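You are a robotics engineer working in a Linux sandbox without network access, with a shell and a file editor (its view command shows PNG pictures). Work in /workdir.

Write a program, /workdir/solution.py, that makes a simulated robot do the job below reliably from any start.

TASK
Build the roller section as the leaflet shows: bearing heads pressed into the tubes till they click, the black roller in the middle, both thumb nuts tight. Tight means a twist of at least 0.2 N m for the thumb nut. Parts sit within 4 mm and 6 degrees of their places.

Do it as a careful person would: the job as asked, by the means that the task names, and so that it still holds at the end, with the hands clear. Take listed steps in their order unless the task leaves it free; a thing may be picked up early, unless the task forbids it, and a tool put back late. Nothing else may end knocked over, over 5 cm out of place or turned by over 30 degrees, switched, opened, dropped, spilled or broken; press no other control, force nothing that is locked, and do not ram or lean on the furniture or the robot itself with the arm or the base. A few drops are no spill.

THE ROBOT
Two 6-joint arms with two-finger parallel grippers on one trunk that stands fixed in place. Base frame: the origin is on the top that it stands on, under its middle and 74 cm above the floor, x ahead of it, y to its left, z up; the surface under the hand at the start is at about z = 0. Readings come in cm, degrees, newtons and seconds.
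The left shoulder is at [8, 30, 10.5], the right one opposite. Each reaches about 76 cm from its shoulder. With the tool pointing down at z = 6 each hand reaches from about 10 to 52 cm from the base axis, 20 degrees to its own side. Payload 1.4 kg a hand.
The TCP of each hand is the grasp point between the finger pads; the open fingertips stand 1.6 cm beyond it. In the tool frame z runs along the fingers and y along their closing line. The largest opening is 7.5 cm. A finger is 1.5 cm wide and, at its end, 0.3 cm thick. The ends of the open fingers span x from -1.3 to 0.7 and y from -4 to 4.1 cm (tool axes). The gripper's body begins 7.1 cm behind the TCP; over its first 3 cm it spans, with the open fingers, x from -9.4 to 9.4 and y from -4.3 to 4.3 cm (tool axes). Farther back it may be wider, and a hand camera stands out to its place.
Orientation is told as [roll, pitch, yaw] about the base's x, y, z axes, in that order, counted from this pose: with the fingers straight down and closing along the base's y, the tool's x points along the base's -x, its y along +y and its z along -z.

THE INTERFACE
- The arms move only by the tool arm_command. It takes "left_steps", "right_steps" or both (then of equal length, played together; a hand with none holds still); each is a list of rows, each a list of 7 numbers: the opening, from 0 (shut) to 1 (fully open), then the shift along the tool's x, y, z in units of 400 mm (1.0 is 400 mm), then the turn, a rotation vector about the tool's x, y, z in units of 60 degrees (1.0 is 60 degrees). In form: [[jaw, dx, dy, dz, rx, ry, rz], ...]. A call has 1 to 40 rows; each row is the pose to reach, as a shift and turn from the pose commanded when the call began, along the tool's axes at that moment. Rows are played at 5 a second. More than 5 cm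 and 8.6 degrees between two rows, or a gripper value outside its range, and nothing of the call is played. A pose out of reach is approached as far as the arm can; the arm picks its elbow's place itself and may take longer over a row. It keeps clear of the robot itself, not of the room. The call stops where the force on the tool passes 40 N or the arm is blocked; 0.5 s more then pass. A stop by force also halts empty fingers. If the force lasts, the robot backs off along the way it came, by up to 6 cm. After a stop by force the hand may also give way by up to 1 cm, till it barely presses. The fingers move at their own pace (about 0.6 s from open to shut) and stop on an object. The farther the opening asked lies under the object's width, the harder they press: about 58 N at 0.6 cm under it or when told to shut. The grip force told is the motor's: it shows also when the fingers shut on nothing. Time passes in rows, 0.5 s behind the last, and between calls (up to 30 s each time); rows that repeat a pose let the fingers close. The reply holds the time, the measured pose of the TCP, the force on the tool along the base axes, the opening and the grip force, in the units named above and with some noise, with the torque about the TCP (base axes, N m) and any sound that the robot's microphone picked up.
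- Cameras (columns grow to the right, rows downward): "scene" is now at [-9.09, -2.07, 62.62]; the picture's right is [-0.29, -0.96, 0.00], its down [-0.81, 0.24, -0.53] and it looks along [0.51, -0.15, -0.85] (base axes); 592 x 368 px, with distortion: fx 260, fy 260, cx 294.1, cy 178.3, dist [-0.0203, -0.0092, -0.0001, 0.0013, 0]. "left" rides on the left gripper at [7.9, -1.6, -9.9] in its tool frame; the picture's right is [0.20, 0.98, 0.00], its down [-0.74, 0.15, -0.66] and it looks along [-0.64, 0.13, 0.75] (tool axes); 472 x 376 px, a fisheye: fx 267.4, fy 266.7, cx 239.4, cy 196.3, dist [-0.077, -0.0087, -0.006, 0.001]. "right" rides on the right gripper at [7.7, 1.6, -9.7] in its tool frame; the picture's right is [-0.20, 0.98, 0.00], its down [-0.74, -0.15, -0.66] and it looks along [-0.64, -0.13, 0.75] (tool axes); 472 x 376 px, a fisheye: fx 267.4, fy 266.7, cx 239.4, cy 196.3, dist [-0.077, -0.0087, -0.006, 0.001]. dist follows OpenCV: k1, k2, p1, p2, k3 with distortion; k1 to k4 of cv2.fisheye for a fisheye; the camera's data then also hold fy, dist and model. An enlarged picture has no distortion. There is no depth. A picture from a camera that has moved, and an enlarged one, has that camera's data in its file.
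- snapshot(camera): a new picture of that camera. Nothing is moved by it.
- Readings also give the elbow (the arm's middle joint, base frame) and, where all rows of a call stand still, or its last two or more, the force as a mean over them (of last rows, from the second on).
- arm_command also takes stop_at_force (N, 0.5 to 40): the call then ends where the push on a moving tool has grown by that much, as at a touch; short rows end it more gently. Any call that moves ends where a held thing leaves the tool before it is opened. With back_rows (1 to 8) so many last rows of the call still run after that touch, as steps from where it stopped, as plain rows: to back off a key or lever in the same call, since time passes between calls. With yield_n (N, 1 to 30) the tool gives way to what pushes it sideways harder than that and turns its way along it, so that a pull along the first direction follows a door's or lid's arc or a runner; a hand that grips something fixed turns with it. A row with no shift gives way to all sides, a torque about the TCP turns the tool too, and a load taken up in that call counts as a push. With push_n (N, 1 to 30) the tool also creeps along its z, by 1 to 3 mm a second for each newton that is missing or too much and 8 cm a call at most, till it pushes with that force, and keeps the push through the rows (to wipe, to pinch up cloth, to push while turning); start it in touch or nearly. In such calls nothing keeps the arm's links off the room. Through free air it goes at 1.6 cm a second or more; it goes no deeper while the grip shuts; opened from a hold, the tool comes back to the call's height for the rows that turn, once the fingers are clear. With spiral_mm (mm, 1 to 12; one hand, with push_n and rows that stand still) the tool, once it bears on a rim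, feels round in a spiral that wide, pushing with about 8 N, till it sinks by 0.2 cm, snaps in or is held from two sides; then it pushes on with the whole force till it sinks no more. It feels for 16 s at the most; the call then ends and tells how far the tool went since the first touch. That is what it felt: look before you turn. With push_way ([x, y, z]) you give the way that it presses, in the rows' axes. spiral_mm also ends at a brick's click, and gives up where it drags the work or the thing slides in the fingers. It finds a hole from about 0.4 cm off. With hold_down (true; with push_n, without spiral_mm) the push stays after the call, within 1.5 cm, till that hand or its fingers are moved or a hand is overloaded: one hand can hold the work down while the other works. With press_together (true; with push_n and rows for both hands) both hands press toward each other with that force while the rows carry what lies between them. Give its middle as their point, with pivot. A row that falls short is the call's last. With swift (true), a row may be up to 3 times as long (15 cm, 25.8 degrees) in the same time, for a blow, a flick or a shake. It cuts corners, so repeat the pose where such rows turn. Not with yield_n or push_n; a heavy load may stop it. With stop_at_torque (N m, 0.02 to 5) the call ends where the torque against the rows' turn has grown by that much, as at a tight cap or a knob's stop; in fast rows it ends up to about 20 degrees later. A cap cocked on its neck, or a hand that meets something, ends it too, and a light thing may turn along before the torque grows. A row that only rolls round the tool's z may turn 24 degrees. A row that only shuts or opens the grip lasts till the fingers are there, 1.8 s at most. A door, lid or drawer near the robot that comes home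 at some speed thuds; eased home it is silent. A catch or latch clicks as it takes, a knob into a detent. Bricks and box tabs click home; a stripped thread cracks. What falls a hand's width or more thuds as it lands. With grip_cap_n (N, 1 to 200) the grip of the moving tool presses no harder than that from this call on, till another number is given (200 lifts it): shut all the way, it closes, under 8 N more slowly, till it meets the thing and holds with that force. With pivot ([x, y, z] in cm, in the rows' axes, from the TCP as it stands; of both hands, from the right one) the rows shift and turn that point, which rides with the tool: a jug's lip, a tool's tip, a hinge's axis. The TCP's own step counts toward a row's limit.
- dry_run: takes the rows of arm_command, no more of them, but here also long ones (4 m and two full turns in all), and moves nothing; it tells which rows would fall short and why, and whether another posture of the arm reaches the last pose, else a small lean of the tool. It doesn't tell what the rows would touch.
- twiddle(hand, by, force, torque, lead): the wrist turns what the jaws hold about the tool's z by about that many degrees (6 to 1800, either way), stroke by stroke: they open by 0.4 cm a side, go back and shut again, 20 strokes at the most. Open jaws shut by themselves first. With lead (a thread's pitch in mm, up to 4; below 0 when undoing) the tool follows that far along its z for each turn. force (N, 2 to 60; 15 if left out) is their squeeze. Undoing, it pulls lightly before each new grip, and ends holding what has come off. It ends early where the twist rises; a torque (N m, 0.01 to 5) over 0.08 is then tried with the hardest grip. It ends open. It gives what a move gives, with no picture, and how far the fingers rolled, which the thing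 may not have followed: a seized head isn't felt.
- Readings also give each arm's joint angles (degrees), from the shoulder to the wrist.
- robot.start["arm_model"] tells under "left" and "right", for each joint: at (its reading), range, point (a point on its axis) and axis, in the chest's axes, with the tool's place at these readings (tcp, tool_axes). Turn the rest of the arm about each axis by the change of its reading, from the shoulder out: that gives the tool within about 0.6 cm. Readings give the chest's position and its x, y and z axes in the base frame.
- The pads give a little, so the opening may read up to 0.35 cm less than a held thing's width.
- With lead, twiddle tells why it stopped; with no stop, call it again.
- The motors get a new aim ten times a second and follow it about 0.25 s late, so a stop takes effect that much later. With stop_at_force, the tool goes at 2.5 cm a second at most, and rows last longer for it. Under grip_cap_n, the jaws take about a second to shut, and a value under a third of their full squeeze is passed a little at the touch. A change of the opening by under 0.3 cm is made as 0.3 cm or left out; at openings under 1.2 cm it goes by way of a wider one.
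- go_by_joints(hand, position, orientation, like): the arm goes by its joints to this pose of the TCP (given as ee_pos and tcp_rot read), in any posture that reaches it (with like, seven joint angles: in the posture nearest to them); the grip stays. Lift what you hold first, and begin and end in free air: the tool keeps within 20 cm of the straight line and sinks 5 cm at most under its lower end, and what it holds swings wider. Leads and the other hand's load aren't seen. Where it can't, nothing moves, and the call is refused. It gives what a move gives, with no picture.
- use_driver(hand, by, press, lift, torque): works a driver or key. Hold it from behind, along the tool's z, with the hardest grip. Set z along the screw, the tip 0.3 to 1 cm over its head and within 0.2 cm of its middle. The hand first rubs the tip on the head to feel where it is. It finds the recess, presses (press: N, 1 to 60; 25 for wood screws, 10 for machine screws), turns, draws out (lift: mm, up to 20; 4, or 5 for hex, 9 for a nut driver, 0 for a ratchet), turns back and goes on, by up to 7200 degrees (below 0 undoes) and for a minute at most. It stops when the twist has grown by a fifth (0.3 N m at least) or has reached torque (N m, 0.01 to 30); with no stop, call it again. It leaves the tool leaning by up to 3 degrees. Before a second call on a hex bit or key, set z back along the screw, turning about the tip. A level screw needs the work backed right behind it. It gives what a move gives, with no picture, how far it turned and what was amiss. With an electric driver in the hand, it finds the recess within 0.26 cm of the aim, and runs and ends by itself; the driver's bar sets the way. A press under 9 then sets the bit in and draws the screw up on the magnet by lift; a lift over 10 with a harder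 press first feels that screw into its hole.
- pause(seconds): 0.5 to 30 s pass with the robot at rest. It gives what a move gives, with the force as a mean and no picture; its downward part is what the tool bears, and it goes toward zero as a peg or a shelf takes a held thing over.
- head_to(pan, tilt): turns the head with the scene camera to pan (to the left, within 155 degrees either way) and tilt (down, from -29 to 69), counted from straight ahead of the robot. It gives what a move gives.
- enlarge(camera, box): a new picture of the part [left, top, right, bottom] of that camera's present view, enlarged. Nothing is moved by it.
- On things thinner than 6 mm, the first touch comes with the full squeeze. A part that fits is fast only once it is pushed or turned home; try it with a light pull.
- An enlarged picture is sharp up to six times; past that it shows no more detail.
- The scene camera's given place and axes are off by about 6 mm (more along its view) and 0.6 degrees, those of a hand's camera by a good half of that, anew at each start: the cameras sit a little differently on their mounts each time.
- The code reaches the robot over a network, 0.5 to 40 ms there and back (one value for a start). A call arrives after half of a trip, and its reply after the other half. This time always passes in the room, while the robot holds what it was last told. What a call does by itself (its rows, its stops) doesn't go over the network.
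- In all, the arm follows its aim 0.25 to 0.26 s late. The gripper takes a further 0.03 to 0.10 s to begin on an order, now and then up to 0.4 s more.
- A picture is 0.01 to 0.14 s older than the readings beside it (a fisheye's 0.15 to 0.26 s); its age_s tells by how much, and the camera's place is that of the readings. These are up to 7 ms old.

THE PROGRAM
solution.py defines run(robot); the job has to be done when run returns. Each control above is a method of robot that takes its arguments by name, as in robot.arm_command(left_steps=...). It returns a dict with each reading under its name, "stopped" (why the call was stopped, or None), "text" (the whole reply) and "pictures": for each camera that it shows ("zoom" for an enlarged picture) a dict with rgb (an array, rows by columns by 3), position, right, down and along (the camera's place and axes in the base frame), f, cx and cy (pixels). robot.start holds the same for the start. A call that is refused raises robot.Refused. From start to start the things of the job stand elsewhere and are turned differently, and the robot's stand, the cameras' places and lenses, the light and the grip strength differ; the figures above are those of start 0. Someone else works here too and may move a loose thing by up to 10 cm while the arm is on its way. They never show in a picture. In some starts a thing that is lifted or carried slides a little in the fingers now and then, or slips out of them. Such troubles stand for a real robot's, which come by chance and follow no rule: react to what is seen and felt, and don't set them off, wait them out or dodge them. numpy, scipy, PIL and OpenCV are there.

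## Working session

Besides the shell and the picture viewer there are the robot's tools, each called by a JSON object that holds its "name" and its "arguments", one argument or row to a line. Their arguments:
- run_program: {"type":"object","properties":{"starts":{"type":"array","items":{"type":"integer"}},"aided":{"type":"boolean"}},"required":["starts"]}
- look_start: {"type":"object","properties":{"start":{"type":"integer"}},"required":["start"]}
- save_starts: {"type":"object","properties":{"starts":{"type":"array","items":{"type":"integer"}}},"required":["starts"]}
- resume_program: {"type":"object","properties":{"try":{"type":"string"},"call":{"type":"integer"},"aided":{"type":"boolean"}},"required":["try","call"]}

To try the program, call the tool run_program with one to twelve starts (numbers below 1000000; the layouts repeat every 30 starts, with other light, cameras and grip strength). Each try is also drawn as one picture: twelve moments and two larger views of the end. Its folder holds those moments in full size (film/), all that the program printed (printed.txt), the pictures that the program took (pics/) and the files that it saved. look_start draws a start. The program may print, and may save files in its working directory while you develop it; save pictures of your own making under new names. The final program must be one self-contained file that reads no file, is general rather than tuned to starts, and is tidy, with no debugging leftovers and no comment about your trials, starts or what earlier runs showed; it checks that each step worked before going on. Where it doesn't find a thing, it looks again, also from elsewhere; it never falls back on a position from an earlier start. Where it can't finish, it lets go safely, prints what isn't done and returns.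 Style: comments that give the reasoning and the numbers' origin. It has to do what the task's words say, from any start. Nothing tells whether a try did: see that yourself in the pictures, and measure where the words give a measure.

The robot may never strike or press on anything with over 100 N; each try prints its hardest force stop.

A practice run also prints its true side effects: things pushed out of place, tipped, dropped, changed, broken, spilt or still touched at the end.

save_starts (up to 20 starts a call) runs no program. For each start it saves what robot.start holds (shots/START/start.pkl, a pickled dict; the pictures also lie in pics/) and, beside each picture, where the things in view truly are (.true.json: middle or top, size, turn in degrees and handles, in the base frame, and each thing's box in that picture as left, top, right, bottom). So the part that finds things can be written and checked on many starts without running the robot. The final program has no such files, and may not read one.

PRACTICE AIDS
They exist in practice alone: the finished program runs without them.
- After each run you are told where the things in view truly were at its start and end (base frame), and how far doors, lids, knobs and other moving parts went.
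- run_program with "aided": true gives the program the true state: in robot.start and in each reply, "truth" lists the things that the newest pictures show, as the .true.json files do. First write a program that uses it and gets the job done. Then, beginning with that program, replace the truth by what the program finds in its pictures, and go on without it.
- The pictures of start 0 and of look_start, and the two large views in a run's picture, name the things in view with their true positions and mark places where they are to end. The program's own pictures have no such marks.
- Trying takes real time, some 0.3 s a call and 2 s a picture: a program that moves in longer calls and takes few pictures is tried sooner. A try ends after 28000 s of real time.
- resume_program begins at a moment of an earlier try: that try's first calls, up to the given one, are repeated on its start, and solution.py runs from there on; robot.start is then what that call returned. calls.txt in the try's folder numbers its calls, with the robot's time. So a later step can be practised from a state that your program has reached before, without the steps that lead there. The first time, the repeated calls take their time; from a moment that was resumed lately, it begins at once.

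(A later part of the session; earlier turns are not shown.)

```bash
cd /workdir; cat src/p4*.py src/p5_*.py src/p5b*.py
```

```text
# ---------------------------------------------------------------- an arm's geometry

JOINTS = [0, 1, 3, 4, 5, 6]     # the third of the seven readings is no joint
STRETCHED = np.array([0, 0, 90, 0, 90, 0]) * DEG    # readings with the upper arm upright and all else level
AXES = np.array([Z, Y, Y, Y, Z, X])
LEVEL_TOOL = spin(Y, 90 * DEG)
OPEN = 7.5


def finger_balls():
    """Balls (x, y, z, radius) that fill one finger, y counted from its pad; a wedge that widens toward -x."""
    balls = []
    for z in (1.44, .9, .3, -.3, -1., -1.7, -2.6, -3.6, -4.7, -5.8, -6.8):
        radius = np.interp(z, (-6.8, -1.6, 1.4), (1.35, .33, .16))
        back = np.interp(z, (-6.8, -3.8, -1.6, 0, 1.4), (-9.4, -4.6, -2.3, -1.2, -.65))
        count = int(np.ceil((.7 - back) / max(2 * radius, .55)))
        balls += [(x, radius, z, radius) for x in np.linspace(back + radius, .7 - radius, count)]
    return np.array(balls)


FINGER = finger_balls()
PALM = np.array([(x, y, -8.4, 1.4) for x in np.linspace(-8.2, -.4, 4) for y in np.linspace(-3.1, 3.1, 4)]
                + [(-4.4, 0, -12, 3.3), (-4.4, 0, -15.5, 3.6), (-8, 0, -11.5, 2.)])


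class Chain:
    """Closed-form kinematics of an arm: a waist, three parallel hinges, a side swing and a roll."""

    def __init__(self, start, hand):
        model = start['arm_model'][hand]
        points = np.vstack([np.array(model['point'])[JOINTS], model['tcp']]) + start['chest position']
        axes = unit(np.array(model['axis'])[JOINTS])
        for i, change in enumerate(STRETCHED - np.array(model['at'])[JOINTS] * DEG):
            turn = spin(axes[i], change)
            points[i + 1:] = carry(turn, points[i + 1:] - points[i]) + points[i]
            axes[i + 1:] = carry(turn, axes[i + 1:])
        # The arms mirror each other, so some joints count the other way.
        self.signs = np.sign(np.sum(axes * AXES, 1))
        self.limits = np.sort((np.array(model['range'])[JOINTS] * DEG - STRETCHED[:, None]) * self.signs[:, None])
        self.foot = pose(points[0] * (X + Y))
        wrist = np.array([points[4, 0], points[0, 1], points[3, 2]])
        self.links = np.diff([self.foot[:3, 3], *points[1:4], wrist, points[6]], axis=0) * (X + Z)
        tool = self.tool_reading(start, hand)
        self.mount = inverse(tool) @ camera_pose(start['pictures'][hand])
        eye = self.mount[:3, 3]
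        self.stalk = np.array([(*(eye - 1.2 * self.mount[:3, 2]), 1.7)]
                              + [(*p, .9) for p in between(eye - 2 * Z, (-2, 0, -13), 2.)])

    @staticmethod
    def tool_reading(reply, hand):
        T = pose(reply[hand + '_ee_pos'])
        T[:3, :3] = Rotation.from_euler('xyz', reply[hand + '_tcp_rot'], degrees=True).as_matrix() * (-1, 1, -1)
        return T

    def frames(self, q):
        """The frames behind the six joints, and the tool's."""
        T, out = self.foot, []
        for i, (link, axis) in enumerate(zip([0 * Z, *self.links[:4], 0 * Z], AXES)):
            T = T @ pose(link, np.multiply.outer(q[..., i], axis))
            out.append(T)
        return out + [T @ pose(self.links[4]) @ LEVEL_TOOL]

    def forward(self, q):
        return self.frames(q)[-1]

    def backward(self, T):
        """Joint angles for tool poses, elbow up; NaN out of reach. Limits are not looked at."""
        T = inverse(self.foot) @ T
        R = T[..., :3, :3] @ LEVEL_TOOL[:3, :3].T
        wrist = T[..., :3, 3] - R @ self.links[4]
        waist = np.arctan2(wrist[..., 1], wrist[..., 0])
        M = spin(Z, -waist)[..., :3, :3] @ R
        pitch = np.arctan2(-M[..., 2, 0], M[..., 0, 0])
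        # In the arm's plane, as complex numbers x - iz, a turn about y is a multiplication.
        shoulder, upper, fore, last = self.links[:4] @ (1, 0, -1j)
        goal = norm(wrist[..., :2]) - 1j * wrist[..., 2] - last * np.exp(1j * pitch) - shoulder
        cosine = (abs(goal) ** 2 - abs(upper) ** 2 - abs(fore) ** 2) / (2 * abs(upper * fore))
        elbow = np.where(abs(cosine) < .995, np.arccos(np.clip(cosine, -1, 1)), np.nan) - np.angle(fore / upper)
        lean = np.angle(goal * np.conj(upper + fore * np.exp(1j * elbow)))
        return np.stack([waist, lean, elbow, pitch - lean - elbow, np.arcsin(np.clip(M[..., 1, 0], -1, 1)),
                         np.arctan2(-M[..., 1, 2], M[..., 1, 1])], -1)

    def slack(self, q):
        """The angle left to the nearest joint limit; negative beyond one."""
        return np.nan_to_num(np.minimum(q - self.limits[:, 0], self.limits[:, 1] - q).min(-1), nan=-9)

    def torques(self, q, point, force, twist=0 * Z):
        """Joint torques (N m) that make the hand exert a twist (N m), and a force at a point of the tool frame."""
        frames = self.frames(q)
        at = carry(frames[6], np.array([point], float))[..., 0, :]
        return np.stack([np.sum(T[..., :3, :3] @ axis * (np.cross((at - T[..., :3, 3]) / 100, force) + twist), -1)
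                         for T, axis in zip(frames, AXES)], -1)

    def hand_balls(self, width):
        finger = FINGER + (0, width / 2, 0, 0)
        return np.vstack([finger, finger * (1, -1, 1, 1), PALM, self.stalk])

    def balls(self, q, width):
        """Balls (x, y, z, radius) that fill the fingers, the palm and the links, in that order."""
        frames = self.frames(q)
        parts = [(frames[6], self.hand_balls(width)),
                 (frames[3], np.array([(0, 0, 0, 4.3), (4, 0, 1, 4), (7.4, 0, 4, 3.8), (7.4, 0, 7, 3.8)])),
                 (frames[2], np.array([(0, 0, 0, 5)] + [(x, 0, 5.5, 4.2) for x in range(3, 23, 4)])),
                 (frames[1], np.array([(0, 0, z, 4.8) for z in range(20, -4, -4)]))]
        return np.concatenate([np.concatenate([carry(T, b[:, :3]), np.broadcast_to(b[:, 3:], q.shape[:-1] + (len(b), 1))], -1)
                               for T, b in parts], -2)


# ---------------------------------------------------------------- finding things in the survey

class Thing:
    def __init__(self, shape, T):
        self.shape, self.T = shape, T
        self.cradles = []       # of a board: where tubes can lie on it, in its own frame

    @property
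    def kind(self):
        return KINDS.get(self.shape)

    @property
    def name(self):
        return self.kind.name if self.kind else 'frame'

    def distance(self, points):
        return self.shape.distance(carry(inverse(self.T), points))

    def bounds(self):
        middle, half = self.middle(), np.abs(self.T[:3, :3]) @ (self.shape.high - self.shape.low) / 2
        return middle - half, middle + half

    def skin(self):
        return carry(self.T, self.shape.skin)

    def sunk(self, other):
        """Whether it lies deeper in another thing than an error of sight explains."""
        return other.distance(self.skin()).min() < -.7

    def middle(self):
        return carry(self.T, self.shape.middle[None])[0]


GRID_STEP = .25
GRID = np.stack(np.meshgrid(np.arange(-10, 70, GRID_STEP), np.arange(-85, 70, GRID_STEP), indexing='ij'), -1)
TOP_AREA = np.array([(2, -68), (57, 52)])      # the part of the top that is searched


def attitudes(tilts, step, turn=360, rolls=(0,)):
    """Orientations in which a thing may lie: its z axis tilted and turned about the vertical, in degrees."""
    return [spin(Z, yaw * DEG) @ spin(Y, tilt * DEG) @ spin(Z, roll * DEG) for tilt in tilts for roll in rolls
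            for yaw in (np.arange(0, turn, step) if tilt % 180 else [0])]


def resting(shape, attitude, place, floor):
    """The pose with the shape's middle over a place and its lowest point on a floor."""
    points = carry(attitude, np.vstack([shape.points, shape.skin]))
    middle = carry(attitude, shape.middle[None])[0]
    return shifted(attitude, np.r_[place[:2] - middle[:2], floor - points[:, 2].min()])


def match_map(view, shape, ways, floor, known):
    """For each orientation and each place of the grid, how well the shape's edges and colours match there.

    The picture is first laid onto the level plane through the shape's middle. In that plane the shape looks
    the same all over a block of 14 cm, so one template serves a whole block.
    """
    eye, level = view.T[:3, 3], floor + Thing(shape, resting(shape, ways[0], 0 * Z, 0)).middle()[2]
    pixels = view.project(pose(level * Z), np.dstack([GRID, 0 * GRID[..., 0]]))
    blur = view.lens.focal[0] / (1.25 * eye[2]) * (.13 + .008 * shape.size)
    maps = np.float32(1 / (1 + (view.sample(view.to_edge, pixels, slice(None)) / blur) ** 2))
    colour = view.sample(view.colours[next(filter(None, shape.tints))], pixels) & view.lens.covers(pixels)
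    spots = np.argwhere(colour)
    colour[tuple(spots.T)] = view.shows(pose(level * Z), np.c_[GRID[colour], np.zeros(len(spots))], known, near=True)
    stands_out = np.float32(colour) - cv2.blur(np.float32(colour), (int(2 * shape.size / GRID_STEP),) * 2)
    side = int(14 / GRID_STEP)
    windows = np.lib.stride_tricks.sliding_window_view(np.concatenate([maps, stands_out[None]]), (side, side), (1, 2))
    scores = np.zeros((len(ways),) + colour.shape, np.float16)
    first, last = ((TOP_AREA - GRID[0, 0]) / GRID_STEP).astype(int)
    for i in range(first[0], last[0], side):
        for j in range(first[1], last[1], side):
            if colour[i - 4:i + side + 4, j - 4:j + side + 4].sum() < 30:
                continue
            place = GRID[i + side // 2, j + side // 2]
            for k, way in enumerate(ways):
                T = resting(shape, way, place, floor)
                points, normals = view.edges(shape, T, hidden=True)
                patch = view.patches(shape, T, hidden=True)[0]
                # The edges across the main direction count as much as those along it, or any straight rim would match.
                main, bins = np.abs(normals @ np.linalg.eigh(normals.T @ normals)[1][:, 1]) > .7, view.bins(normals)
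                for points, layers in ((points[main], bins[main]), (points[~main], bins[~main]), (patch, [view.BINS] * len(patch))):
                    pick = np.linspace(0, len(points) - 1, min(len(points), 32)).astype(int)
                    rays = carry(T, points[pick]) - eye
                    cells = ((eye + rays * (level - eye[2]) / rays[:, 2:])[:, :2] - place) / GRID_STEP + (i, j)
                    cells = np.clip(np.rint(cells).astype(int), 0, np.array(windows.shape[1:3]) - 1)
                    found = windows[np.array(layers, int)[pick], cells[:, 0], cells[:, 1]]
                    scores[k, i:i + side, j:j + side] += .5 * found.sum(0) / max(len(pick), 1)
    return scores


def find(view, shape, ways, count, known, cov, floor=BOARD_TOP / 2):
    """Up to `count` things of a shape in the view, best first, leaving out what is known already."""
    scores = match_map(view, shape, ways, floor, known)
    best = np.float32(scores.max(0))
    peaks = np.argwhere((best >= cv2.dilate(best, np.ones((7, 7)))) & (best > .5))
    things = []
    for rank, (i, j) in enumerate(peaks[np.argsort(-best[tuple(peaks.T)])][:2 * count + 5]):
        near, tried, top = scores[:, i - 2:i + 3, j - 2:j + 3].max((1, 2)), [], 0
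        for k in np.argsort(-near):
            # The map tells little of how a small thing lies, so at the best places many ways are tried.
            enough = len(tried) >= (30 if rank < count and top < SURE + .15 else 4)
            if not enough and near[k] > near.max() - .25 and all(norm(gap(ways[k], way)) > 10 * DEG for way in tried):
                tried.append(ways[k])
                sight = fit(view, shape, resting(shape, ways[k], GRID[i, j], floor), cov, known)
                thing = Thing(shape, sight.T)
                shown = sight.count / len(view.edges(shape, sight.T, hidden=True)[0])
                thing.score, thing.cov = (sight.score - .5 * (sight.edges - sight.weakest)) * shown ** .2, sight.cov
                if not any(thing.sunk(other) for other in known if BOARD not in (shape, other.shape)):
                    things.append(thing)
                    top = max(top, thing.score)
    found = []
    for thing in sorted(things, key=lambda thing: -thing.score):
        # What fills the same part of the picture as a better match is the same thing.
        if view.shows(np.eye(4), 2 * thing.skin() - view.T[:3, 3], found).mean() > .5:
            found.append(thing)
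    return found[:count]


def laid_flat(T, eye):
    """A pose moved along the line of sight onto the top, and made level."""
    return pose(eye + (T[:3, 3] - eye) * eye[2] / (eye[2] - T[2, 3]), np.arctan2(T[1, 0], T[0, 0]) * Z)


def level(view, flats, things):
    """Correct the camera's pose, given to 0.6 cm and 0.6 degrees, so that the flat things stand on the top."""
    def residuals(step):
        out = [step / np.repeat([.6, .6 * DEG], 3)]
        for thing in flats:
            T = nudged(view.T, step) @ inverse(view.T) @ thing.T
            root = np.linalg.cholesky((thing.cov + spread(.05, .2))[2:5, 2:5])
            out.append(np.linalg.solve(root, [T[2, 3], -T[1, 2], T[0, 2]]))
        return np.concatenate(out)

    camera = nudged(view.T, least_squares(residuals, np.zeros(6), loss='soft_l1').x)
    for thing in things:
        thing.T = camera @ inverse(view.T) @ thing.T
    for thing in flats:
        thing.T = laid_flat(thing.T, camera[:3, 3])
    view.T = camera


def set_down(thing, eye, supports):
    """A picture tells a distance poorly: move the thing along the line of sight, up to 2.5 cm, till it rests."""
    ray = unit(thing.middle() - eye)
    points = carry(thing.T, np.vstack([thing.shape.points, thing.shape.skin]))
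    shifts = np.arange(-2.5, 2.5, .05)
    moved = points + np.multiply.outer(shifts, ray)[:, None]
    free = np.min([moved[..., 2]] + [support.distance(moved) for support in supports], (0, 2)) > 0
    touches = shifts[:-1][free[:-1] & ~free[1:]]
    if len(touches):
        thing.T = shifted(thing.T, min(touches, key=abs) * ray)


# ---------------------------------------------------------------- the loose parts and how to hold them

class Grasps:
    """Tool poses in a thing's frame, with the thing's width there and how poor a hold each gives."""

    def __init__(self, poses, widths, costs):
        self.poses, self.widths, self.costs = np.array(poses), np.array(widths), np.array(costs)

    def only(self, keep):
        return Grasps(self.poses[keep], self.widths[keep], self.costs[keep])


def grasps_on(shape, seats, tilts):
    """Grasps across the z axis at seats (z, width, roll, cost), where no other step of the shape is in the way.

    Tilt 0 comes from +z; a positive tilt lowers the camera's side. A narrow thing may be held nearer to the
    fingertips, which are 1.6 cm beyond the TCP; these have to pass the axis of a round one.
    """
    rows, depths = [], np.array([0, .35, .7, 1, 1.3] + [1.6, 2] * (not shape.round.any()))
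    for z, width, roll, cost in seats:
        finger = FINGER + (0, width / 2 + .03, 0, 0)
        balls = np.vstack([finger, finger * (1, -1, 1, 1), PALM + (0, 0, 0, .5)])
        for tilt in tilts:
            poses = spin(Z, roll * DEG) @ pose(z * Z, (180 - tilt) * DEG * Y) @ pose(np.outer(-depths, Z))
            free = (shape.distance(carry(poses @ pose(.25 * Z), balls[:, :3])) > balls[:, 3]).all(1)
            rows += [(poses[i], width, cost + .8 * depths[i] ** 2) for i in np.flatnonzero(free)[:1 if width > 4.8 else None]]
    return Grasps(*zip(*rows))


class Kind:
    """A sort of loose part: its weight, the ways it may lie, its turns onto itself about z, and its grasps.

    `rests` are the ways in which it may be put down on the bare top, each with a cost if it could roll.
    """

    def __init__(self, name, shape, weight, ways, rests, seats, tilts, turn_step=15):
        self.name, self.weight, self.ways, self.rests = name, weight, ways, rests
        self.turns = spin(Z, np.arange(0, 360, turn_step) * DEG)
        self.grasps = grasps_on(shape, seats, tilts)
        self.doubt = spread((.7, .7, .6), 3 if shape.size > 10 else 11)     # of a match in the survey


ALL_ROUND = np.arange(-170, 181, 10)
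ACROSS = ALL_ROUND[np.abs(np.abs(ALL_ROUND) - 90) <= 40]
FLIPS = spin(X, np.array([0, np.pi]))
HEAD_WEIGHT = .3
KINDS = {
    HEAD: Kind('bearing head', HEAD, HEAD_WEIGHT, attitudes((0, 35, 77, 132, 180), 30),
               [([pose()], 0), (attitudes((77,), 90), 8)],
               [(1.75, 2 * AXLE_RADIUS, 0, 0), (FLANGE / 2, 5, 0, 1), (-.8, 4.48, 0, 1)], ALL_ROUND),
    NUT: Kind('thumb nut', NUT, .1, attitudes(range(0, 181, 30), 30),
              [([pose()], 0), (attitudes((90,), 90), 8)], [(1.25, 2 * NUT_RADIUS, 0, 0)], ALL_ROUND),
    GUIDE: Kind('side guide', GUIDE, 1., attitudes((90,), 3, 180, (0, 90)), [(attitudes((90,), 45, 180), 0)],
                [(z, width, roll, (z / 5) ** 2) for z in (-6, -3.75, -2, 0, 2, 3.75, 6)
                 for width, roll in ((1.8, 0), (2.4, 90))], ACROSS, 180)}
for name, shapes, weight in (('steel tube', STEEL, 2.9), ('black tube', BLACK, 1.5)):
    for heads, shape in enumerate(shapes):
        KINDS[shape] = Kind(name, shape, weight + heads * HEAD_WEIGHT, attitudes((90, 0), 5, 360 if heads == 1 else 180),
                            [(attitudes((90,), 90), 6)],
                            [(z, 2 * TUBE_RADIUS, 0, (z / 3.5) ** 2) for z in np.arange(-4.5, 5, 1.5)], ACROSS)
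```

```bash
cd /workdir; cat src/p6*.py
```

```text
# ---------------------------------------------------------------- driving an arm

# Each joint acts as a spring toward its aim; the force readings give the stiffness (N m per radian).
STIFFNESS = np.array([80, 80, 80, 10, 10, 10])
# How far a joint comes to rest behind its aim, unloaded and per N m that it bears, and how much that scatters.
FRICTION, LOAD_FRICTION = np.array([[.35, .1, .45, .45, .55, .6], [0, .27, .12, .5, .7, 0]]) * DEG
SCATTER = .13 * DEG
# How far a link trails its motor, and how far it sags per N m.
PLAY, SAG = np.array([[.17, .03, .01, .04, .06, .06], [0, .08, 0, .45, .55, 0]]) * DEG
HAND_WEIGHT, HAND_MIDDLE = 10, (-4.4, 0, -10)
# What is unknown about an arm, as standard deviations: the joints' zeros, the foot's place and tilt, and the
# camera's place and turn on its mount.
ARM_DOUBT = np.r_[np.array([.7, .7, .6, 3.5, 2, 3.5]) * DEG, 1.4, .6, .5, np.array([.3, 1.1, .01]) * DEG,
                  .35, .35, .7, np.full(3, .3 * DEG)]
JOINT_SETS = (np.arange(64)[:, None] >> np.arange(6)) % 2


class Cloud:
    """Balls as an obstacle."""

    def __init__(self, balls):
        self.balls = balls

    def bounds(self):
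        return (self.balls[:, :3] - self.balls[:, 3:]).min(0), (self.balls[:, :3] + self.balls[:, 3:]).max(0)

    def distance(self, points):
        return (cdist(points, self.balls[:, :3]) - self.balls[:, 3]).min(1)


class Arm:
    """One arm, driven by its true joint angles: its errors, friction and load are allowed for here."""

    def __init__(self, cell, hand):
        self.cell, self.hand = cell, hand
        self.side = 1 if hand == 'left' else -1
        self.read = Chain(cell.reply, hand)
        self.lens = Lens(cell.reply['pictures'][hand])
        self.set_errors(0 * ARM_DOUBT)
        self.motors = self.aim = self.read.backward(Chain.tool_reading(cell.reply, hand))
        self.aim_sure = False
        self.way = np.zeros(6)          # the side of its play on which each motor stands, -1 to 1
        self.trim = np.zeros(6)         # the part of the load that is not accounted for, as an angle
        self.opening = OPEN
        self.calibrated = False
        self.busy = False               # holding something for the other hand to work on
        self.held, self.held_width, self.grip = None, 0, np.eye(4)

    def set_errors(self, errors):
        self.errors, self.true = errors, copy.copy(self.read)
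        self.true.foot = nudged(self.read.foot, errors[6:12])
        self.true.mount = self.read.mount @ pose(errors[12:15], errors[15:])
        self.true.limits = self.read.limits + errors[:6, None]

    def sense(self):
        motors = self.read.backward(Chain.tool_reading(self.cell.reply, self.hand))
        self.motors, self.way = motors, np.clip(self.way + (motors - self.motors) / PLAY, -1, 1)
        if self.held:
            self.held.T = self.tool() @ self.grip

    def load(self, q):
        """Joint torques that bear what the hand holds."""
        if self.held is None:
            return 0 * q
        return self.true.torques(q, carry(self.grip, self.held.shape.middle[None])[0], self.held.kind.weight * Z)

    def burden(self, q):
        """Joint torques that bear the hand with its load; the robot itself allows for the hand alone."""
        return self.true.torques(q, HAND_MIDDLE, HAND_WEIGHT * Z) + self.load(q)

    def bend(self, q, way):
        """True joint angles less read ones."""
        return self.errors[:6] - way * PLAY - SAG * self.burden(q)

    def q(self):
        return self.motors + self.bend(self.motors + self.errors[:6], self.way)

    def tool(self):
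        return self.true.forward(self.q())

    def camera(self):
        return self.tool() @ self.true.mount

    def width(self):
        return self.cell.reply[self.hand + '_grip_width']

    def has_lost(self):
        return self.width() < self.held_width - .5

    def balls(self):
        return self.true.balls(self.q(), self.width())

    def friction(self, q):
        return FRICTION + LOAD_FRICTION * np.abs(self.burden(q))

    def aims(self, path, force, point=0 * Z):
        """The aims under which the arm follows a finely sampled path, and the joints' ways along it.

        On the way, a point of the tool frame is to exert a force.
        """
        ways = [self.way]
        for step in np.diff(path, axis=0):
            ways.append(np.clip(ways[-1] + step / (.06 * DEG), -1, 1))
        ways = np.array(ways)
        pull = ways * self.friction(path) + self.trim + (self.load(path) + self.true.torques(path, point, force)) / STIFFNESS
        return path - self.bend(path, ways) + pull, ways

    def within_limits(self, aims):
        return np.clip(aims, *(self.read.limits + (.3 * DEG, -.3 * DEG)).T)

    def command(self, aims, swift=False):
        """Play one row for each aim; returns why the arm stopped early, if it did."""
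        aims = self.within_limits(aims)
        for part in np.split(aims, range(40, len(aims), 40)):
            steps = inverse(self.read.forward(self.aim)) @ self.read.forward(part)
            rows = np.c_[np.full(len(part), self.opening / OPEN), steps[:, :3, 3] / 40, rotvec(steps[:, :3, :3]) / (60 * DEG)]
            reply = self.cell.call('arm_command', swift=swift, **{self.hand + '_steps': rows.tolist()})
            self.aim = part[-1]
            stop = reply['stopped'] or ('fell short' if 'as far as the arm can' in reply['text'] else None)
            if stop:
                self.cell.recover_aims()
                return stop
        return None

    def recover_aim(self, reply):
        """Estimate the aim from readings at rest: the force read is the joints' pull toward their aims."""
        force = reply.get(self.hand + '_mean force', reply[self.hand + '_contact_force'])
        pull = self.read.torques(self.motors, 0 * Z, np.array(force), np.array(reply[self.hand + '_moment']))
        self.aim, self.aim_sure = self.motors - pull / STIFFNESS, False

    def renew_aim(self):
        """Make the aim exactly known again, by the one call that takes an absolute pose. Only in free air."""
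        aim = self.within_limits(self.aim)
        T = self.read.forward(aim)
        like = np.insert((aim * self.read.signs + STRETCHED) / DEG, 2, 0)
        turn = Rotation.from_matrix(T[:3, :3] * (-1, 1, -1)).as_euler('xyz', degrees=True)
        try:
            self.cell.call('go_by_joints', hand=self.hand, position=T[:3, 3].tolist(), orientation=turn.tolist(),
                           like=like.tolist())
            self.aim, self.aim_sure = aim, True
        except Setback:
            pass        # the estimate serves till the next chance

    def drive(self, aims, pace=1.):
        """Go through aims, easing in and out; pace 1 is 4.5 cm or 8 degrees a row."""
        aims = refined(np.vstack([self.aim, aims]))
        steps = gap(*(self.read.forward(part) for part in (aims[1:], aims[:-1])))
        effort = np.r_[0, np.cumsum(np.maximum(norm(steps[:, :3]) / 4.5, norm(steps[:, 3:]) / (8 * DEG)) + 1e-9)]
        count = int(np.ceil(effort[-1] / pace + 1.3))
        speeds = np.minimum(np.minimum(np.arange(1, count + 1) * .5, np.arange(count, 0, -1) * .37), 1)
        marks = np.r_[np.cumsum(speeds) / speeds.sum(), 1] * effort[-1]
        stop = self.command(np.stack([np.interp(marks, effort, column) for column in aims.T], 1), swift=pace > 1)
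        if stop:
            raise Setback(f'the {self.hand} arm stopped: {stop}')

    def follow(self, path, pace=1., force=0 * Z):
        """Go through true joint angles."""
        aims, ways = self.aims(refined(path), force)
        self.drive(aims, pace)
        self.way = np.where(np.abs(path - path[-1]).max(0) > 2 * DEG, ways[-1], self.way)
        self.sense()

    def line(self, goal, start=None):
        """True joint angles along the straight line to a tool pose."""
        start = self.tool() if start is None else start
        step = gap(goal, start)
        count = int(max(norm(step[:3]) / .5, norm(step[3:]) / (2 * DEG))) + 2
        return self.true.backward(nudged(start, np.outer(np.linspace(0, 1, count), step)))

    def slide(self, goal, pace=.3):
        path = self.line(goal)
        if self.true.slack(path).min() < -DEG:
            raise Setback(f'the {self.hand} arm does not reach')
        self.follow(path, pace)

    def draw_off(self, by, pace=.2):
        """Shift the hand straight, as far of the way as the arm reaches."""
        path = self.line(shifted(self.tool(), by))
        path = path[np.logical_and.accumulate(self.true.slack(path) > -DEG)]
        if len(path) > 1:
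            self.follow(path, pace)

    def settle(self, goal, points=np.zeros((1, 3)), within=.07, tries=6, upright=.4):
        """Bring some points of the tool frame to where the goal has them; returns the miss in cm.

        Each joint that moves adds its scatter, so as few as serve are moved. The others' aims are put in the
        middle of their friction, where they stay still. Height counts by the factor `upright`.
        """
        def miss(q):
            T = self.true.forward(q)
            apart = (carry(goal, points) - carry(T, points)) * (1, 1, upright) / np.sqrt(len(points))
            return np.r_[apart.ravel(), 3.5 * gap(goal, T)[3:]]

        urge = np.zeros(6)
        for attempt in range(tries + 1):
            q, before = self.q(), self.motors
            error = miss(q)
            note('   settle', norm(error), gap(goal, self.tool())[:3])
            if norm(error) < within or attempt == tries or not norm(error) < 4:
                return norm(error)
            effects = -slopes(miss, q) * JOINT_SETS[1:, None]
            steps = np.linalg.solve(np.swapaxes(effects, 1, 2) @ effects + np.eye(6), (error @ effects)[..., None])
            left = ((error - (effects @ steps)[..., 0]) ** 2).sum(1) + .6 * SCATTER ** 2 * (effects ** 2).sum((1, 2))
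            step = steps[left.argmin(), :, 0]
            way = np.sign(step)
            urge = np.where(urge * way > 0, urge, 0)
            step += np.abs(way) * (way - self.way) * PLAY
            pull = way * self.friction(q) + self.load(q) / STIFFNESS
            aim = before + step + pull + self.trim + urge - way * SCATTER
            stop = self.command(np.array([aim, aim]))
            if stop:
                raise Setback(f'the {self.hand} arm stopped: {stop}')
            moved = way * (self.motors - before) > .08 * DEG
            self.trim += moved * .4 * (aim - self.motors - pull - self.trim)
            urge = np.where(moved, urge / 2, urge + way * .17 * DEG)

    def jaws(self, opening):
        self.opening = float(np.clip(opening, 0, OPEN))
        self.command(np.array([self.aim] * 2))

    def relax(self):
        """Stop pushing, so that the hand stays where it is when its fingers open."""
        self.trim = 0 * self.trim
        self.drive(self.motors[None], .5)

    def push(self, force, point=0 * Z):
        """Aim so that a point of the tool frame exerts a force where it is; returns why the arm stopped, if it did."""
        aim = self.aims(self.q()[None], force, point)[0][0]
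        return self.command(self.aim + np.outer((.35, .7, 1, 1), aim - self.aim))

    def room(self, q, obstacles, width=None, held=None, grip=None, far=3., top=True):
        """For each posture, the least distance from the arm and what it carries to the obstacles and the top."""
        if not len(q):
            return np.zeros(0)
        balls = self.true.balls(q, self.width() if width is None else width)[:, :-3]    # the shoulder stays put
        foot = self.true.foot[:3, 3]
        hand = balls[:, :len(self.true.hand_balls(0))]
        balls[:, 2 * len(FINGER):, 3] += .4         # all but the fingers is known less well
        if held is not None:
            skin = carry(self.true.forward(q) @ grip, held.skin[::1 + len(held.skin) // 150])
            load = np.dstack([skin, np.full(skin.shape[:2], .1)])
            balls, hand = np.hstack([balls, load]), np.hstack([hand, load])
        room = np.full(len(q), float(far))
        if top:
            own = carry(self.true.frames(q)[1], np.outer((-6, 0, 6, 12, 18), Z))      # its own foot and upper arm
            own[:, 0] = foot + 3 * Z
            to_own = norm(hand[:, ::3, None, :3] - own[:, None]) - hand[:, ::3, None, 3] - 5.5
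            room = np.min([room, (balls[..., 2] - balls[..., 3]).min(1), to_own.min((1, 2))], 0)
        for obstacle in obstacles:
            low, high = obstacle.bounds()
            reach = balls[..., 3:] + far
            rows, columns = np.nonzero(((balls[..., :3] > low - reach) & (balls[..., :3] < high + reach)).all(-1))
            if len(rows):
                np.minimum.at(room, rows, obstacle.distance(balls[rows, columns, :3]) - balls[rows, columns, 3])
        return room

    def route(self, goal, margin=2.):
        """A path to a posture that keeps a margin, or near its ends as much as they leave.

        Random postures are joined into a road map; only the legs of the shortest way are tested.
        """
        obstacles = self.cell.obstacles(self)
        load = (self.held.shape, self.grip) if self.held else (None, None)

        def room(q):
            return self.room(q, obstacles, None, *load, far=margin + .1)

        nodes = ends = np.array([self.q(), goal])
        tools, allowed = self.true.forward(ends), room(ends) - .25

        def clear(q):
            away = norm(self.true.forward(q)[:, None, :3, 3] - tools[:, :3, 3])
            return room(q) > np.minimum((allowed + .07 * margin * np.maximum(away - 1, 0)).min(1), margin)

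        def passable(a, b):
            fine = refined(nodes[[a, b]], 1.5 * DEG)
            return all(clear(part).all() for part in (fine[3::6], fine) if len(part))

        # The plain detour is to rise from both ends and swing the waist at that height.
        risen = self.true.backward(shifted(tools, np.outer((3, 7, 12, 20), Z)[:, None]))
        swung = np.dstack([risen[:, ::-1, :1], risen[..., 1:]])
        tested = {}
        for scatter in (0, .1, .2, .3, .45, .6, .8, 1.1):
            # Random ones lift the hand more often than not: the shoulder and elbow turn back.
            noise = RANDOM.normal(size=(40, 6)) * (.4, .4, .4, .7, .6, .6) + (0, -.4, -.3, 0, 0, 0)
            vias = ends[0] + RANDOM.beta(.3, .3, (40, 1)) * (ends[1] - ends[0]) + scatter * noise
            vias = vias if scatter else np.vstack([*risen, *swung])
            vias = np.clip(vias[np.isfinite(vias).all(1)], *(self.true.limits + (5 * DEG, -5 * DEG)).T)
            nodes = np.vstack([nodes, vias[clear(vias)]])
            costs = cdist(nodes, nodes) + .05
            for leg, free in tested.items():
                costs[leg] = costs[leg[::-1]] = costs[leg] if free else np.inf
            for _ in range(80):
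                before, stops = dijkstra(costs, indices=1, return_predecessors=True)[1], [0]
                while before[stops[-1]] >= 0:
                    stops.append(before[stops[-1]])
                if stops[-1] != 1:
                    break
                for leg in zip(stops, stops[1:]):
                    if leg not in tested:
                        tested[leg] = passable(*leg)
                    if not tested[leg]:
                        costs[leg] = costs[leg[::-1]] = np.inf
                        break
                else:
                    return nodes[stops]
        if margin < 1:
            raise Setback(f'no free way for the {self.hand} arm')
        return self.route(goal, .6 * margin)

    def travel(self, goal, margin=2.):
        if not self.aim_sure:
            self.renew_aim()
        self.trim = 0 * self.trim
        self.follow(self.route(goal, margin), .7 if self.held else 1.)

    def park(self):
        """Swing out sideways, clear of the scene camera's view; a loaded hand stays over the top."""
        goal = np.array([(10 if self.held else 105) * self.side, 15, -5, 62, 0, 0]) * DEG
        if norm(self.q() - goal) > 10 * DEG:
            self.travel(goal, 3.)


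def refined(path, step=.5 * DEG):
    """A path through joint angles with further points, so that no joint moves more than a step between two."""
    legs = [np.linspace(a, b, int(np.abs(b - a).max() / step) + 2)[1:] for a, b in zip(path, path[1:])]
    return np.vstack([path[:1], *legs])
```

```bash
cd /workdir; cat src/p7*.py
```

```text
# ---------------------------------------------------------------- the work place

FLAT_DOUBT = spread(.8, (.7, .7, 2))
# What a survey looks for, large and telling things first: the ways each may lie, a match's doubt, and the floor.
SOUGHT = {BLOCK: ([pose()], spread((.7, .7, .1), .3), BOARD_TOP),
          **{shape: (KINDS[shape].ways, KINDS[shape].doubt, BOARD_TOP / 2)
             for shape in (*BLACK[::-1], *STEEL[::-1], GUIDE, HEAD, NUT)},
          BOARD: (attitudes((0,), 1, rolls=range(0, 180, 3)), FLAT_DOUBT, 0)}
LOOKOUTS = [(x, y, 0) for x in (38, 20) for y in (25, -35, -5, 45, -55)]


def blocks(*boxes):
    return Thing(Shape([box(*ranges) for ranges in boxes], pitch=9), pose())


class Cell:
    """The robot, its calibration and what it knows of the things before it."""

    def __init__(self, robot):
        self.robot, self.reply = robot, robot.start
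        self.left, self.right = self.arms = [Arm(self, hand) for hand in ('left', 'right')]
        self.frame, self.things, self.decoys = None, [], []
        self.missing = [BLOCK, BLACK[0]] + 2 * [STEEL[0], GUIDE, NUT, BOARD] + 6 * [HEAD]
        self.fixtures = [Thing(Shape([rod(4.5, (0, 60))], pitch=9), pose())]      # the camera's mast
        self.fixtures += [Thing(Shape([box((-4, 4), (-10.5, 10.5), (0, .8))], pitch=9), arm.read.foot)
                          for arm in self.arms]
        # Till the top has been seen, all of it counts as full, and its far side as walled off.
        self.leaflet = blocks(((52, 70), (-60, 60), (0, 30)))
        self.clutter, self.bare = [blocks(((15, 56), (-60, 60), (0, 7)))], np.zeros((0, 4))
        self.scene, self.scene_lens = None, None
        self.moved, self.heard, self.setbacks = False, '', 0

    def call(self, name, **arguments):
        try:
            reply = getattr(self.robot, name)(**arguments)
        except self.robot.Refused as refusal:
            raise Setback(f'{name} was refused: {refusal}') from refusal
        self.heard += reply.get('heard') or ''
        if 'left_ee_pos' in reply:
            self.reply, self.moved = reply, name != 'pause'
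            for arm in self.arms:
                arm.sense()
        return reply

    def recover_aims(self):
        """A stop of one arm sets the aims of both anew."""
        reply = self.call('pause', seconds=.6)
        for arm in self.arms:
            arm.recover_aim(reply)

    def other(self, arm):
        return self.right if arm is self.left else self.left

    def holder(self, thing):
        return next((arm for arm in self.arms if arm.held is thing), None)

    def all_of(self, *shapes):
        return [thing for thing in self.things if thing.shape in shapes]

    def surroundings(self, *but):
        return [thing for thing in self.things + self.fixtures + self.clutter + [self.leaflet] if thing not in but]

    def body(self, arm):
        return [Cloud(part) for part in np.split(arm.balls(), [2 * len(FINGER), len(arm.true.hand_balls(0))])]

    def obstacles(self, arm, *but):
        return self.surroundings(arm.held, *but) + self.body(self.other(arm))

    def balls(self):
        return np.vstack([arm.balls() for arm in self.arms])

    def travel(self, arm, q, margin=2.):
        """Go to a posture; the other arm, unless it is at work, first makes way if it is near."""
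        other = self.other(arm)
        if not other.busy and arm.room(q[None], self.body(other), far=12, top=False)[0] < 10:
            other.park()
        arm.travel(q, margin)

    # Pictures.

    def look(self, arm, box=None):
        """A view by the hand's camera, enlarged if a box is given."""
        if self.moved:
            self.call('pause', seconds=.5)      # a picture is up to 0.26 s old, and the arm 0.25 s late
        if box is None:
            picture = self.call('snapshot', camera=arm.hand)['pictures'][arm.hand]
        else:
            picture = self.call('enlarge', camera=arm.hand, box=[int(c) for c in box])['pictures']['zoom']
        return View(picture, arm.camera(), self.balls())

    def close_up(self, arm, points, margin=1.3):
        """A view of some points by the hand's camera, enlarged as far as they allow."""
        local = carry(inverse(arm.camera()), points)
        pixels = arm.lens.pixels(local)
        pixels = pixels[arm.lens.covers(pixels)]
        if not len(pixels):
            return self.look(arm)
        half = (pixels.max(0) - pixels.min(0)) / 2 + margin * arm.lens.focal / norm(local).mean()
        half = np.maximum(half, max(half.max() * .6, 35))
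        corners = np.clip((pixels.max(0) + pixels.min(0)) / 2 + np.outer((-1, 1), half), 0, arm.lens.size)
        return self.look(arm, None if half.max() > 150 else corners.ravel())

    def survey(self):
        """The whole top, four times enlarged, with both arms out of the way."""
        if self.scene is None:
            self.call('head_to', pan=0, tilt=55)
            picture = self.call('snapshot', camera='scene')['pictures']['scene']
            self.scene, self.scene_lens = camera_pose(picture), Lens(picture)
        for arm in sorted(self.arms, key=lambda arm: -arm.tool()[2, 3]):
            arm.park()
        corners = np.array([(x, y, z) for x in (14, 52) for y in (-60, 48) for z in (0, 6)])
        pixels = self.scene_lens.pixels(carry(inverse(self.scene), corners))
        left, top = (pixels.min(0) + pixels.max(0)) / 2 - (2 * 142, 88)
        tiles = [self.call('enlarge', camera='scene', box=[u, v, u + 146, v + 92])['pictures']['zoom']
                 for u in range(int(np.clip(left, 0, 20)), 450, 142) for v in (int(top), int(top) + 88)]
        return View(stitched(tiles), self.scene, self.balls())

    def vantages(self, arm, points, distances, slant, share=1.):
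        """Postures in which the hand's camera shows a share of some points, at most `slant` off the vertical."""
        low, high = (arm.true.limits + (8 * DEG, -8 * DEG)).T
        q = RANDOM.uniform(np.maximum(low, np.array([-90, -20, -60, -70, -60, -110]) * DEG),
                           np.minimum(high, np.array([90, 70, 70, 110, 60, 110]) * DEG), (100000, 6))
        eyes = arm.true.forward(q) @ arm.true.mount
        toward = eyes[:, :3, 3] - points.mean(0)
        keep = (norm(toward) > distances[0]) & (norm(toward) < distances[1]) & (angle(toward, Z) < slant)
        local = carry(inverse(eyes[keep]), points)
        pixels = arm.lens.pixels(local)
        # The hand fills the picture's lower part.
        q = q[keep][(arm.lens.covers(pixels) & (local[..., 2] > 5) & (pixels[..., 1] < 225)).mean(1) >= share][:400]
        return q[arm.room(q, self.surroundings(arm.held), far=5) > 4]

    # Keeping track of things.

    def sight(self, view, thing, cov):
        """A thing's pose in a view. Where it matches poorly near its known pose, a wider range is tried too."""
        others = [other for other in self.things if other is not thing]
        sight = fit(view, thing.shape, thing.T, cov, others)
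        for wider, penalty in ((1, 0), (9, .07), (9, .07)):
            if sight.edges < .9:
                rival = fit(view, thing.shape, thing.T, wider * cov, others)
                sight = rival if rival.score - penalty > sight.score else sight
        note('  sight', thing.name, sight.edges, sight.colour, sight.count,
             gap(sight.T, thing.T)[:3], angle(sight.T[:3, 2], thing.T[:3, 2]) / DEG, true_error(thing, sight.T))
        return sight

    def drift(self, view, thing):
        """How far across the line of sight a survey has a thing from its known pose; infinite if it is not there.

        The frame and the boards stand on the top, which tells their distance; so their poses are corrected.
        """
        flat = thing is self.frame or thing.shape is BOARD
        sight = self.sight(view, thing, spread(.3, 1 if thing.shape.size > 10 else 4))
        if sight.edges < .55 if flat else sight.score < SURE - .1:      # the long edges alone make up half
            return np.inf
        ends = np.array([thing.shape.low, thing.shape.high]) if flat else thing.shape.ends
        drift = norm(view.project(sight.T, ends) - view.project(thing.T, ends)).max() / view.scale(thing.T)
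        if flat and drift > .2:
            thing.T = laid_flat(sight.T, view.T[:3, 3])
        return drift

    def lose(self, thing):
        self.things.remove(thing)
        self.missing.append(thing.shape)

    def take_stock(self):
        """See in a survey whether all is where it is thought to be, and look for what is not."""
        view, first = self.survey(), self.frame is None
        if first or np.isinf(self.drift(view, self.frame)):
            self.find_frame(view)
        if first:
            leaning = [spin(Z, yaw * DEG) @ spin(Y, LEAFLET_LEAN * DEG) for yaw in range(-15, 16, 2)]
            for foot in find(view, LEAFLET_FOOT, leaning, 1, self.things, spread((1, 1, .15), (.3, .5, 2)), 0):
                self.leaflet = Thing(LEAFLET, foot.T) if foot.score > SURE - .2 else self.leaflet
        for thing in list(self.things):
            in_view = not self.holder(thing) and view.shows(thing.T, thing.shape.skin, []).mean() > .7
            if thing is not self.frame and in_view and self.drift(view, thing) > (9 if thing.shape is BOARD else .8):
                self.lose(thing)
        found = self.find_missing(view, SOUGHT)
        if first:
            level(view, [self.frame] + self.all_of(BOARD), self.things + [self.leaflet])
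            self.scene = view.T
        for thing in [self.frame] + self.all_of(BOARD):
            thing.T = laid_flat(thing.T, view.T[:3, 3])
        for thing in found:
            if thing.kind:
                set_down(thing, view.T[:3, 3], self.all_of(BOARD))
            if thing.shape in STEEL + BLACK:
                self.note_cradle(thing)
        if not any(arm.held for arm in self.arms):      # a loaded hand hides some of the top
            self.map_top(view)

    def note_cradle(self, tube):
        """A tube that lies level on a board has not rolled off, so it lies in a cradle."""
        for board in self.all_of(BOARD):
            T = inverse(board.T) @ tube.T
            if (abs(T[2, 2]) < .1 and (np.abs(T[:3, 3] - (BOARD_TOP + TUBE_RADIUS) * Z) < (*BOARD.high[:2], .5)).all()
                    and all(norm(T[:3, 3] - cradle[:3, 3]) > 4 for cradle in board.cradles)):
                board.cradles.append(T)

    def find_frame(self, view):
        """Its x axis is to point away from the left arm; once it holds parts, they tell its ends apart."""
        shape = self.frame.shape if self.frame else FRAME
        found = find(view, shape, attitudes((0,), 1, rolls=range(0, 180 if shape is FRAME else 360, 3)), 1, [], FLAT_DOUBT, FEET)
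        if not found or found[0].score < SURE - .1:
            raise Setback('the frame is not in sight')
        if shape is FRAME and found[0].T[:3, 0] @ (1, -.3, 0) < 0:
            found[0].T = found[0].T @ spin(Z, np.pi)
        self.things = found + [thing for thing in self.things if thing is not self.frame]
        self.frame = found[0]
        note('frame', self.frame.score, self.frame.T[:3, 3], self.frame.T[:3, 0])

    def find_missing(self, view, shapes, least=SURE):
        """Search a view for the missing things of some shapes; returns those found."""
        found = []
        for shape in shapes:
            if shape in self.missing:
                ways, doubt, floor = SOUGHT[shape]
                decoys = [decoy for decoy in self.decoys if decoy.shape is shape]
                known = self.things + decoys + [self.leaflet] * (self.leaflet.shape is LEAFLET)
                for thing in find(view, shape, ways, self.missing.count(shape), known, doubt, floor):
                    note('found', thing.name, thing.score, thing.middle(), true_error(thing) if thing.kind else '')
                    if thing.score > least:
                        self.missing.remove(shape)
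                        self.things.append(thing)
                        found.append(thing)
        return found

    def look_around(self, shape, places):
        """Search for a missing part from above, with a hand's camera, at one place after the other."""
        for place in np.array(places, float):
            arm = min(self.arms, key=lambda arm: norm(place - arm.true.foot[:3, 3]) + 25 * bool(arm.held))
            patch = place + 9 * circle(8)
            postures = self.vantages(arm, patch, (24, 34), 40 * DEG)
            if len(postures):
                self.travel(arm, postures[norm(postures - arm.q()).argmin()])
                view, found = self.close_up(arm, patch, 4), None
                for thing in self.find_missing(view, [shape]):
                    set_down(thing, view.T[:3, 3], self.all_of(BOARD))
                    found = thing
                if found:
                    return found
        return None

    def map_top(self, view):
        """Note where the top is bare, and fill what is neither bare nor known with balls, as low heaps."""
        points = np.dstack([GRID, 0 * GRID[..., 0]])[::2, ::2]
        pixels = view.project(pose(), points)
        bare = view.sample(view.colours['top'], pixels) & view.lens.covers(pixels)
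        heaped = ~bare & (points[..., 0] > 12)
        heaped[heaped] = view.shows(pose(), points[heaped], self.things + [self.leaflet], near=True)
        room, height = (2 * GRID_STEP * cv2.distanceTransform(np.uint8(mask), cv2.DIST_L2, 5)
                        for mask in (cv2.medianBlur(np.uint8(bare), 3), heaped))
        self.bare = np.dstack([points, room])[::4, ::4].reshape(-1, 4)
        heaps = np.dstack([points, np.minimum(height - .5, 6)])[::3, ::3].reshape(-1, 4)
        kept = np.zeros((1, 4))
        for ball in heaps[np.argsort(-heaps[:, 3])][:np.sum(heaps[:, 3] > 1)]:
            if (norm(kept[:, :3] - ball[:3]) - .7 * kept[:, 3]).min() > 0:
                kept = np.vstack([kept, ball])
        self.clutter = [Cloud(kept[side]) for side in (kept[:, 1] > 0, kept[:, 1] <= 0) if side.any()]

    # Calibration.

    def calibrate(self, arm, count=8):
        """Find an arm's errors from pictures that its camera takes of the frame, whose pose is known."""
        frame, records, doubt = self.frame, [], np.diag(ARM_DOUBT ** 2)

        def misplaced(errors, motors, way, seen):
            arm.set_errors(errors)
            q = motors + arm.bend(motors + errors[:6], way)
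            return gap(arm.true.forward(q) @ arm.true.mount @ seen, frame.T)

        def residuals(errors):
            weights, *rest = map(np.array, zip(*records))
            return np.r_[errors / ARM_DOUBT, np.einsum('nij,nj->ni', weights, misplaced(errors, *rest)).ravel()]

        arm.set_errors(0 * ARM_DOUBT)
        for q in self.viewpoints(arm, count):
            arm.travel(q, 3.5)
            view, errors, motors = self.look(arm), arm.errors, arm.motors
            effect = slopes(lambda e: misplaced(e, motors, arm.way, inverse(view.T) @ frame.T), errors)
            cov = 1.5 * effect @ doubt @ effect.T + spread(.15, .3)
            others = [thing for thing in self.things if thing is not frame]
            sight = max((fit(view, FRAME, frame.T, cov, others) for _ in range(3)), key=lambda sight: sight.score)
            sight = fit(view, FRAME, sight.T, spread(1, 3), others, search=False)
            note('cal', arm.hand, sight.edges, sight.count, gap(sight.T, frame.T))
            if sight.edges > .55:
                # Beyond the fit, the joints' play leaves about 0.04 cm and 0.1 degrees unexplained.
                weight = np.linalg.inv(np.linalg.cholesky(sight.cov + spread(.04, .1)))
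                records.append((weight, motors, arm.way, inverse(view.T) @ sight.T))
                solved = least_squares(residuals, errors, loss='soft_l1', x_scale=ARM_DOUBT, max_nfev=12)
                errors, doubt = solved.x, np.linalg.inv(solved.jac.T @ solved.jac)
            arm.set_errors(errors)
        note('errors', arm.hand, errors / np.r_[[DEG] * 6, [1] * 3, [DEG] * 3, [1] * 3, [DEG] * 3], solved.fun[len(errors):].std())
        if len(records) < count - 2 or solved.fun[len(errors):].std() > 2:
            raise Setback(f'the {arm.hand} camera\'s pictures of the frame do not agree')
        if self.drift(self.survey(), frame) > .25:
            raise Setback('the frame was moved while it was looked at')
        arm.calibrated = True

    def viewpoints(self, arm, count):
        """Postures with the frame in clear view that together tell most about the arm's errors."""
        corners = np.array([(x, y, WALL_TOP) for x in (-FRAME_END, -4, 4, FRAME_END) for y in (-WALL_OUT, WALL_OUT)])
        q = self.vantages(arm, carry(self.frame.T, corners), (18, 36), 58 * DEG, .75)
        if len(q) < count:
            raise Setback(f'the {arm.hand} camera cannot be brought to look at the frame')
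        seen = inverse(arm.true.forward(q) @ arm.true.mount) @ self.frame.T

        def misplaced(errors):
            arm.set_errors(errors)
            return gap(arm.true.forward(q + arm.bend(q, 0)) @ arm.true.mount @ seen, self.frame.T)

        errors = arm.errors
        effects = slopes(misplaced, errors) * ARM_DOUBT / np.r_[[.06] * 3, [.15 * DEG] * 3][:, None]
        arm.set_errors(errors)
        known, chosen = np.eye(len(errors)), []
        for _ in range(count):
            gains = np.linalg.slogdet(known + np.swapaxes(effects, 1, 2) @ effects)[1]
            gains[chosen] = 0
            chosen.append(gains.argmax())
            known += effects[chosen[-1]].T @ effects[chosen[-1]]
        tour = [arm.q()]
        while chosen:
            chosen.sort(key=lambda i: -np.abs(q[i] - tour[-1]).max())
            tour.append(q[chosen.pop()])
        return tour[1:]
```

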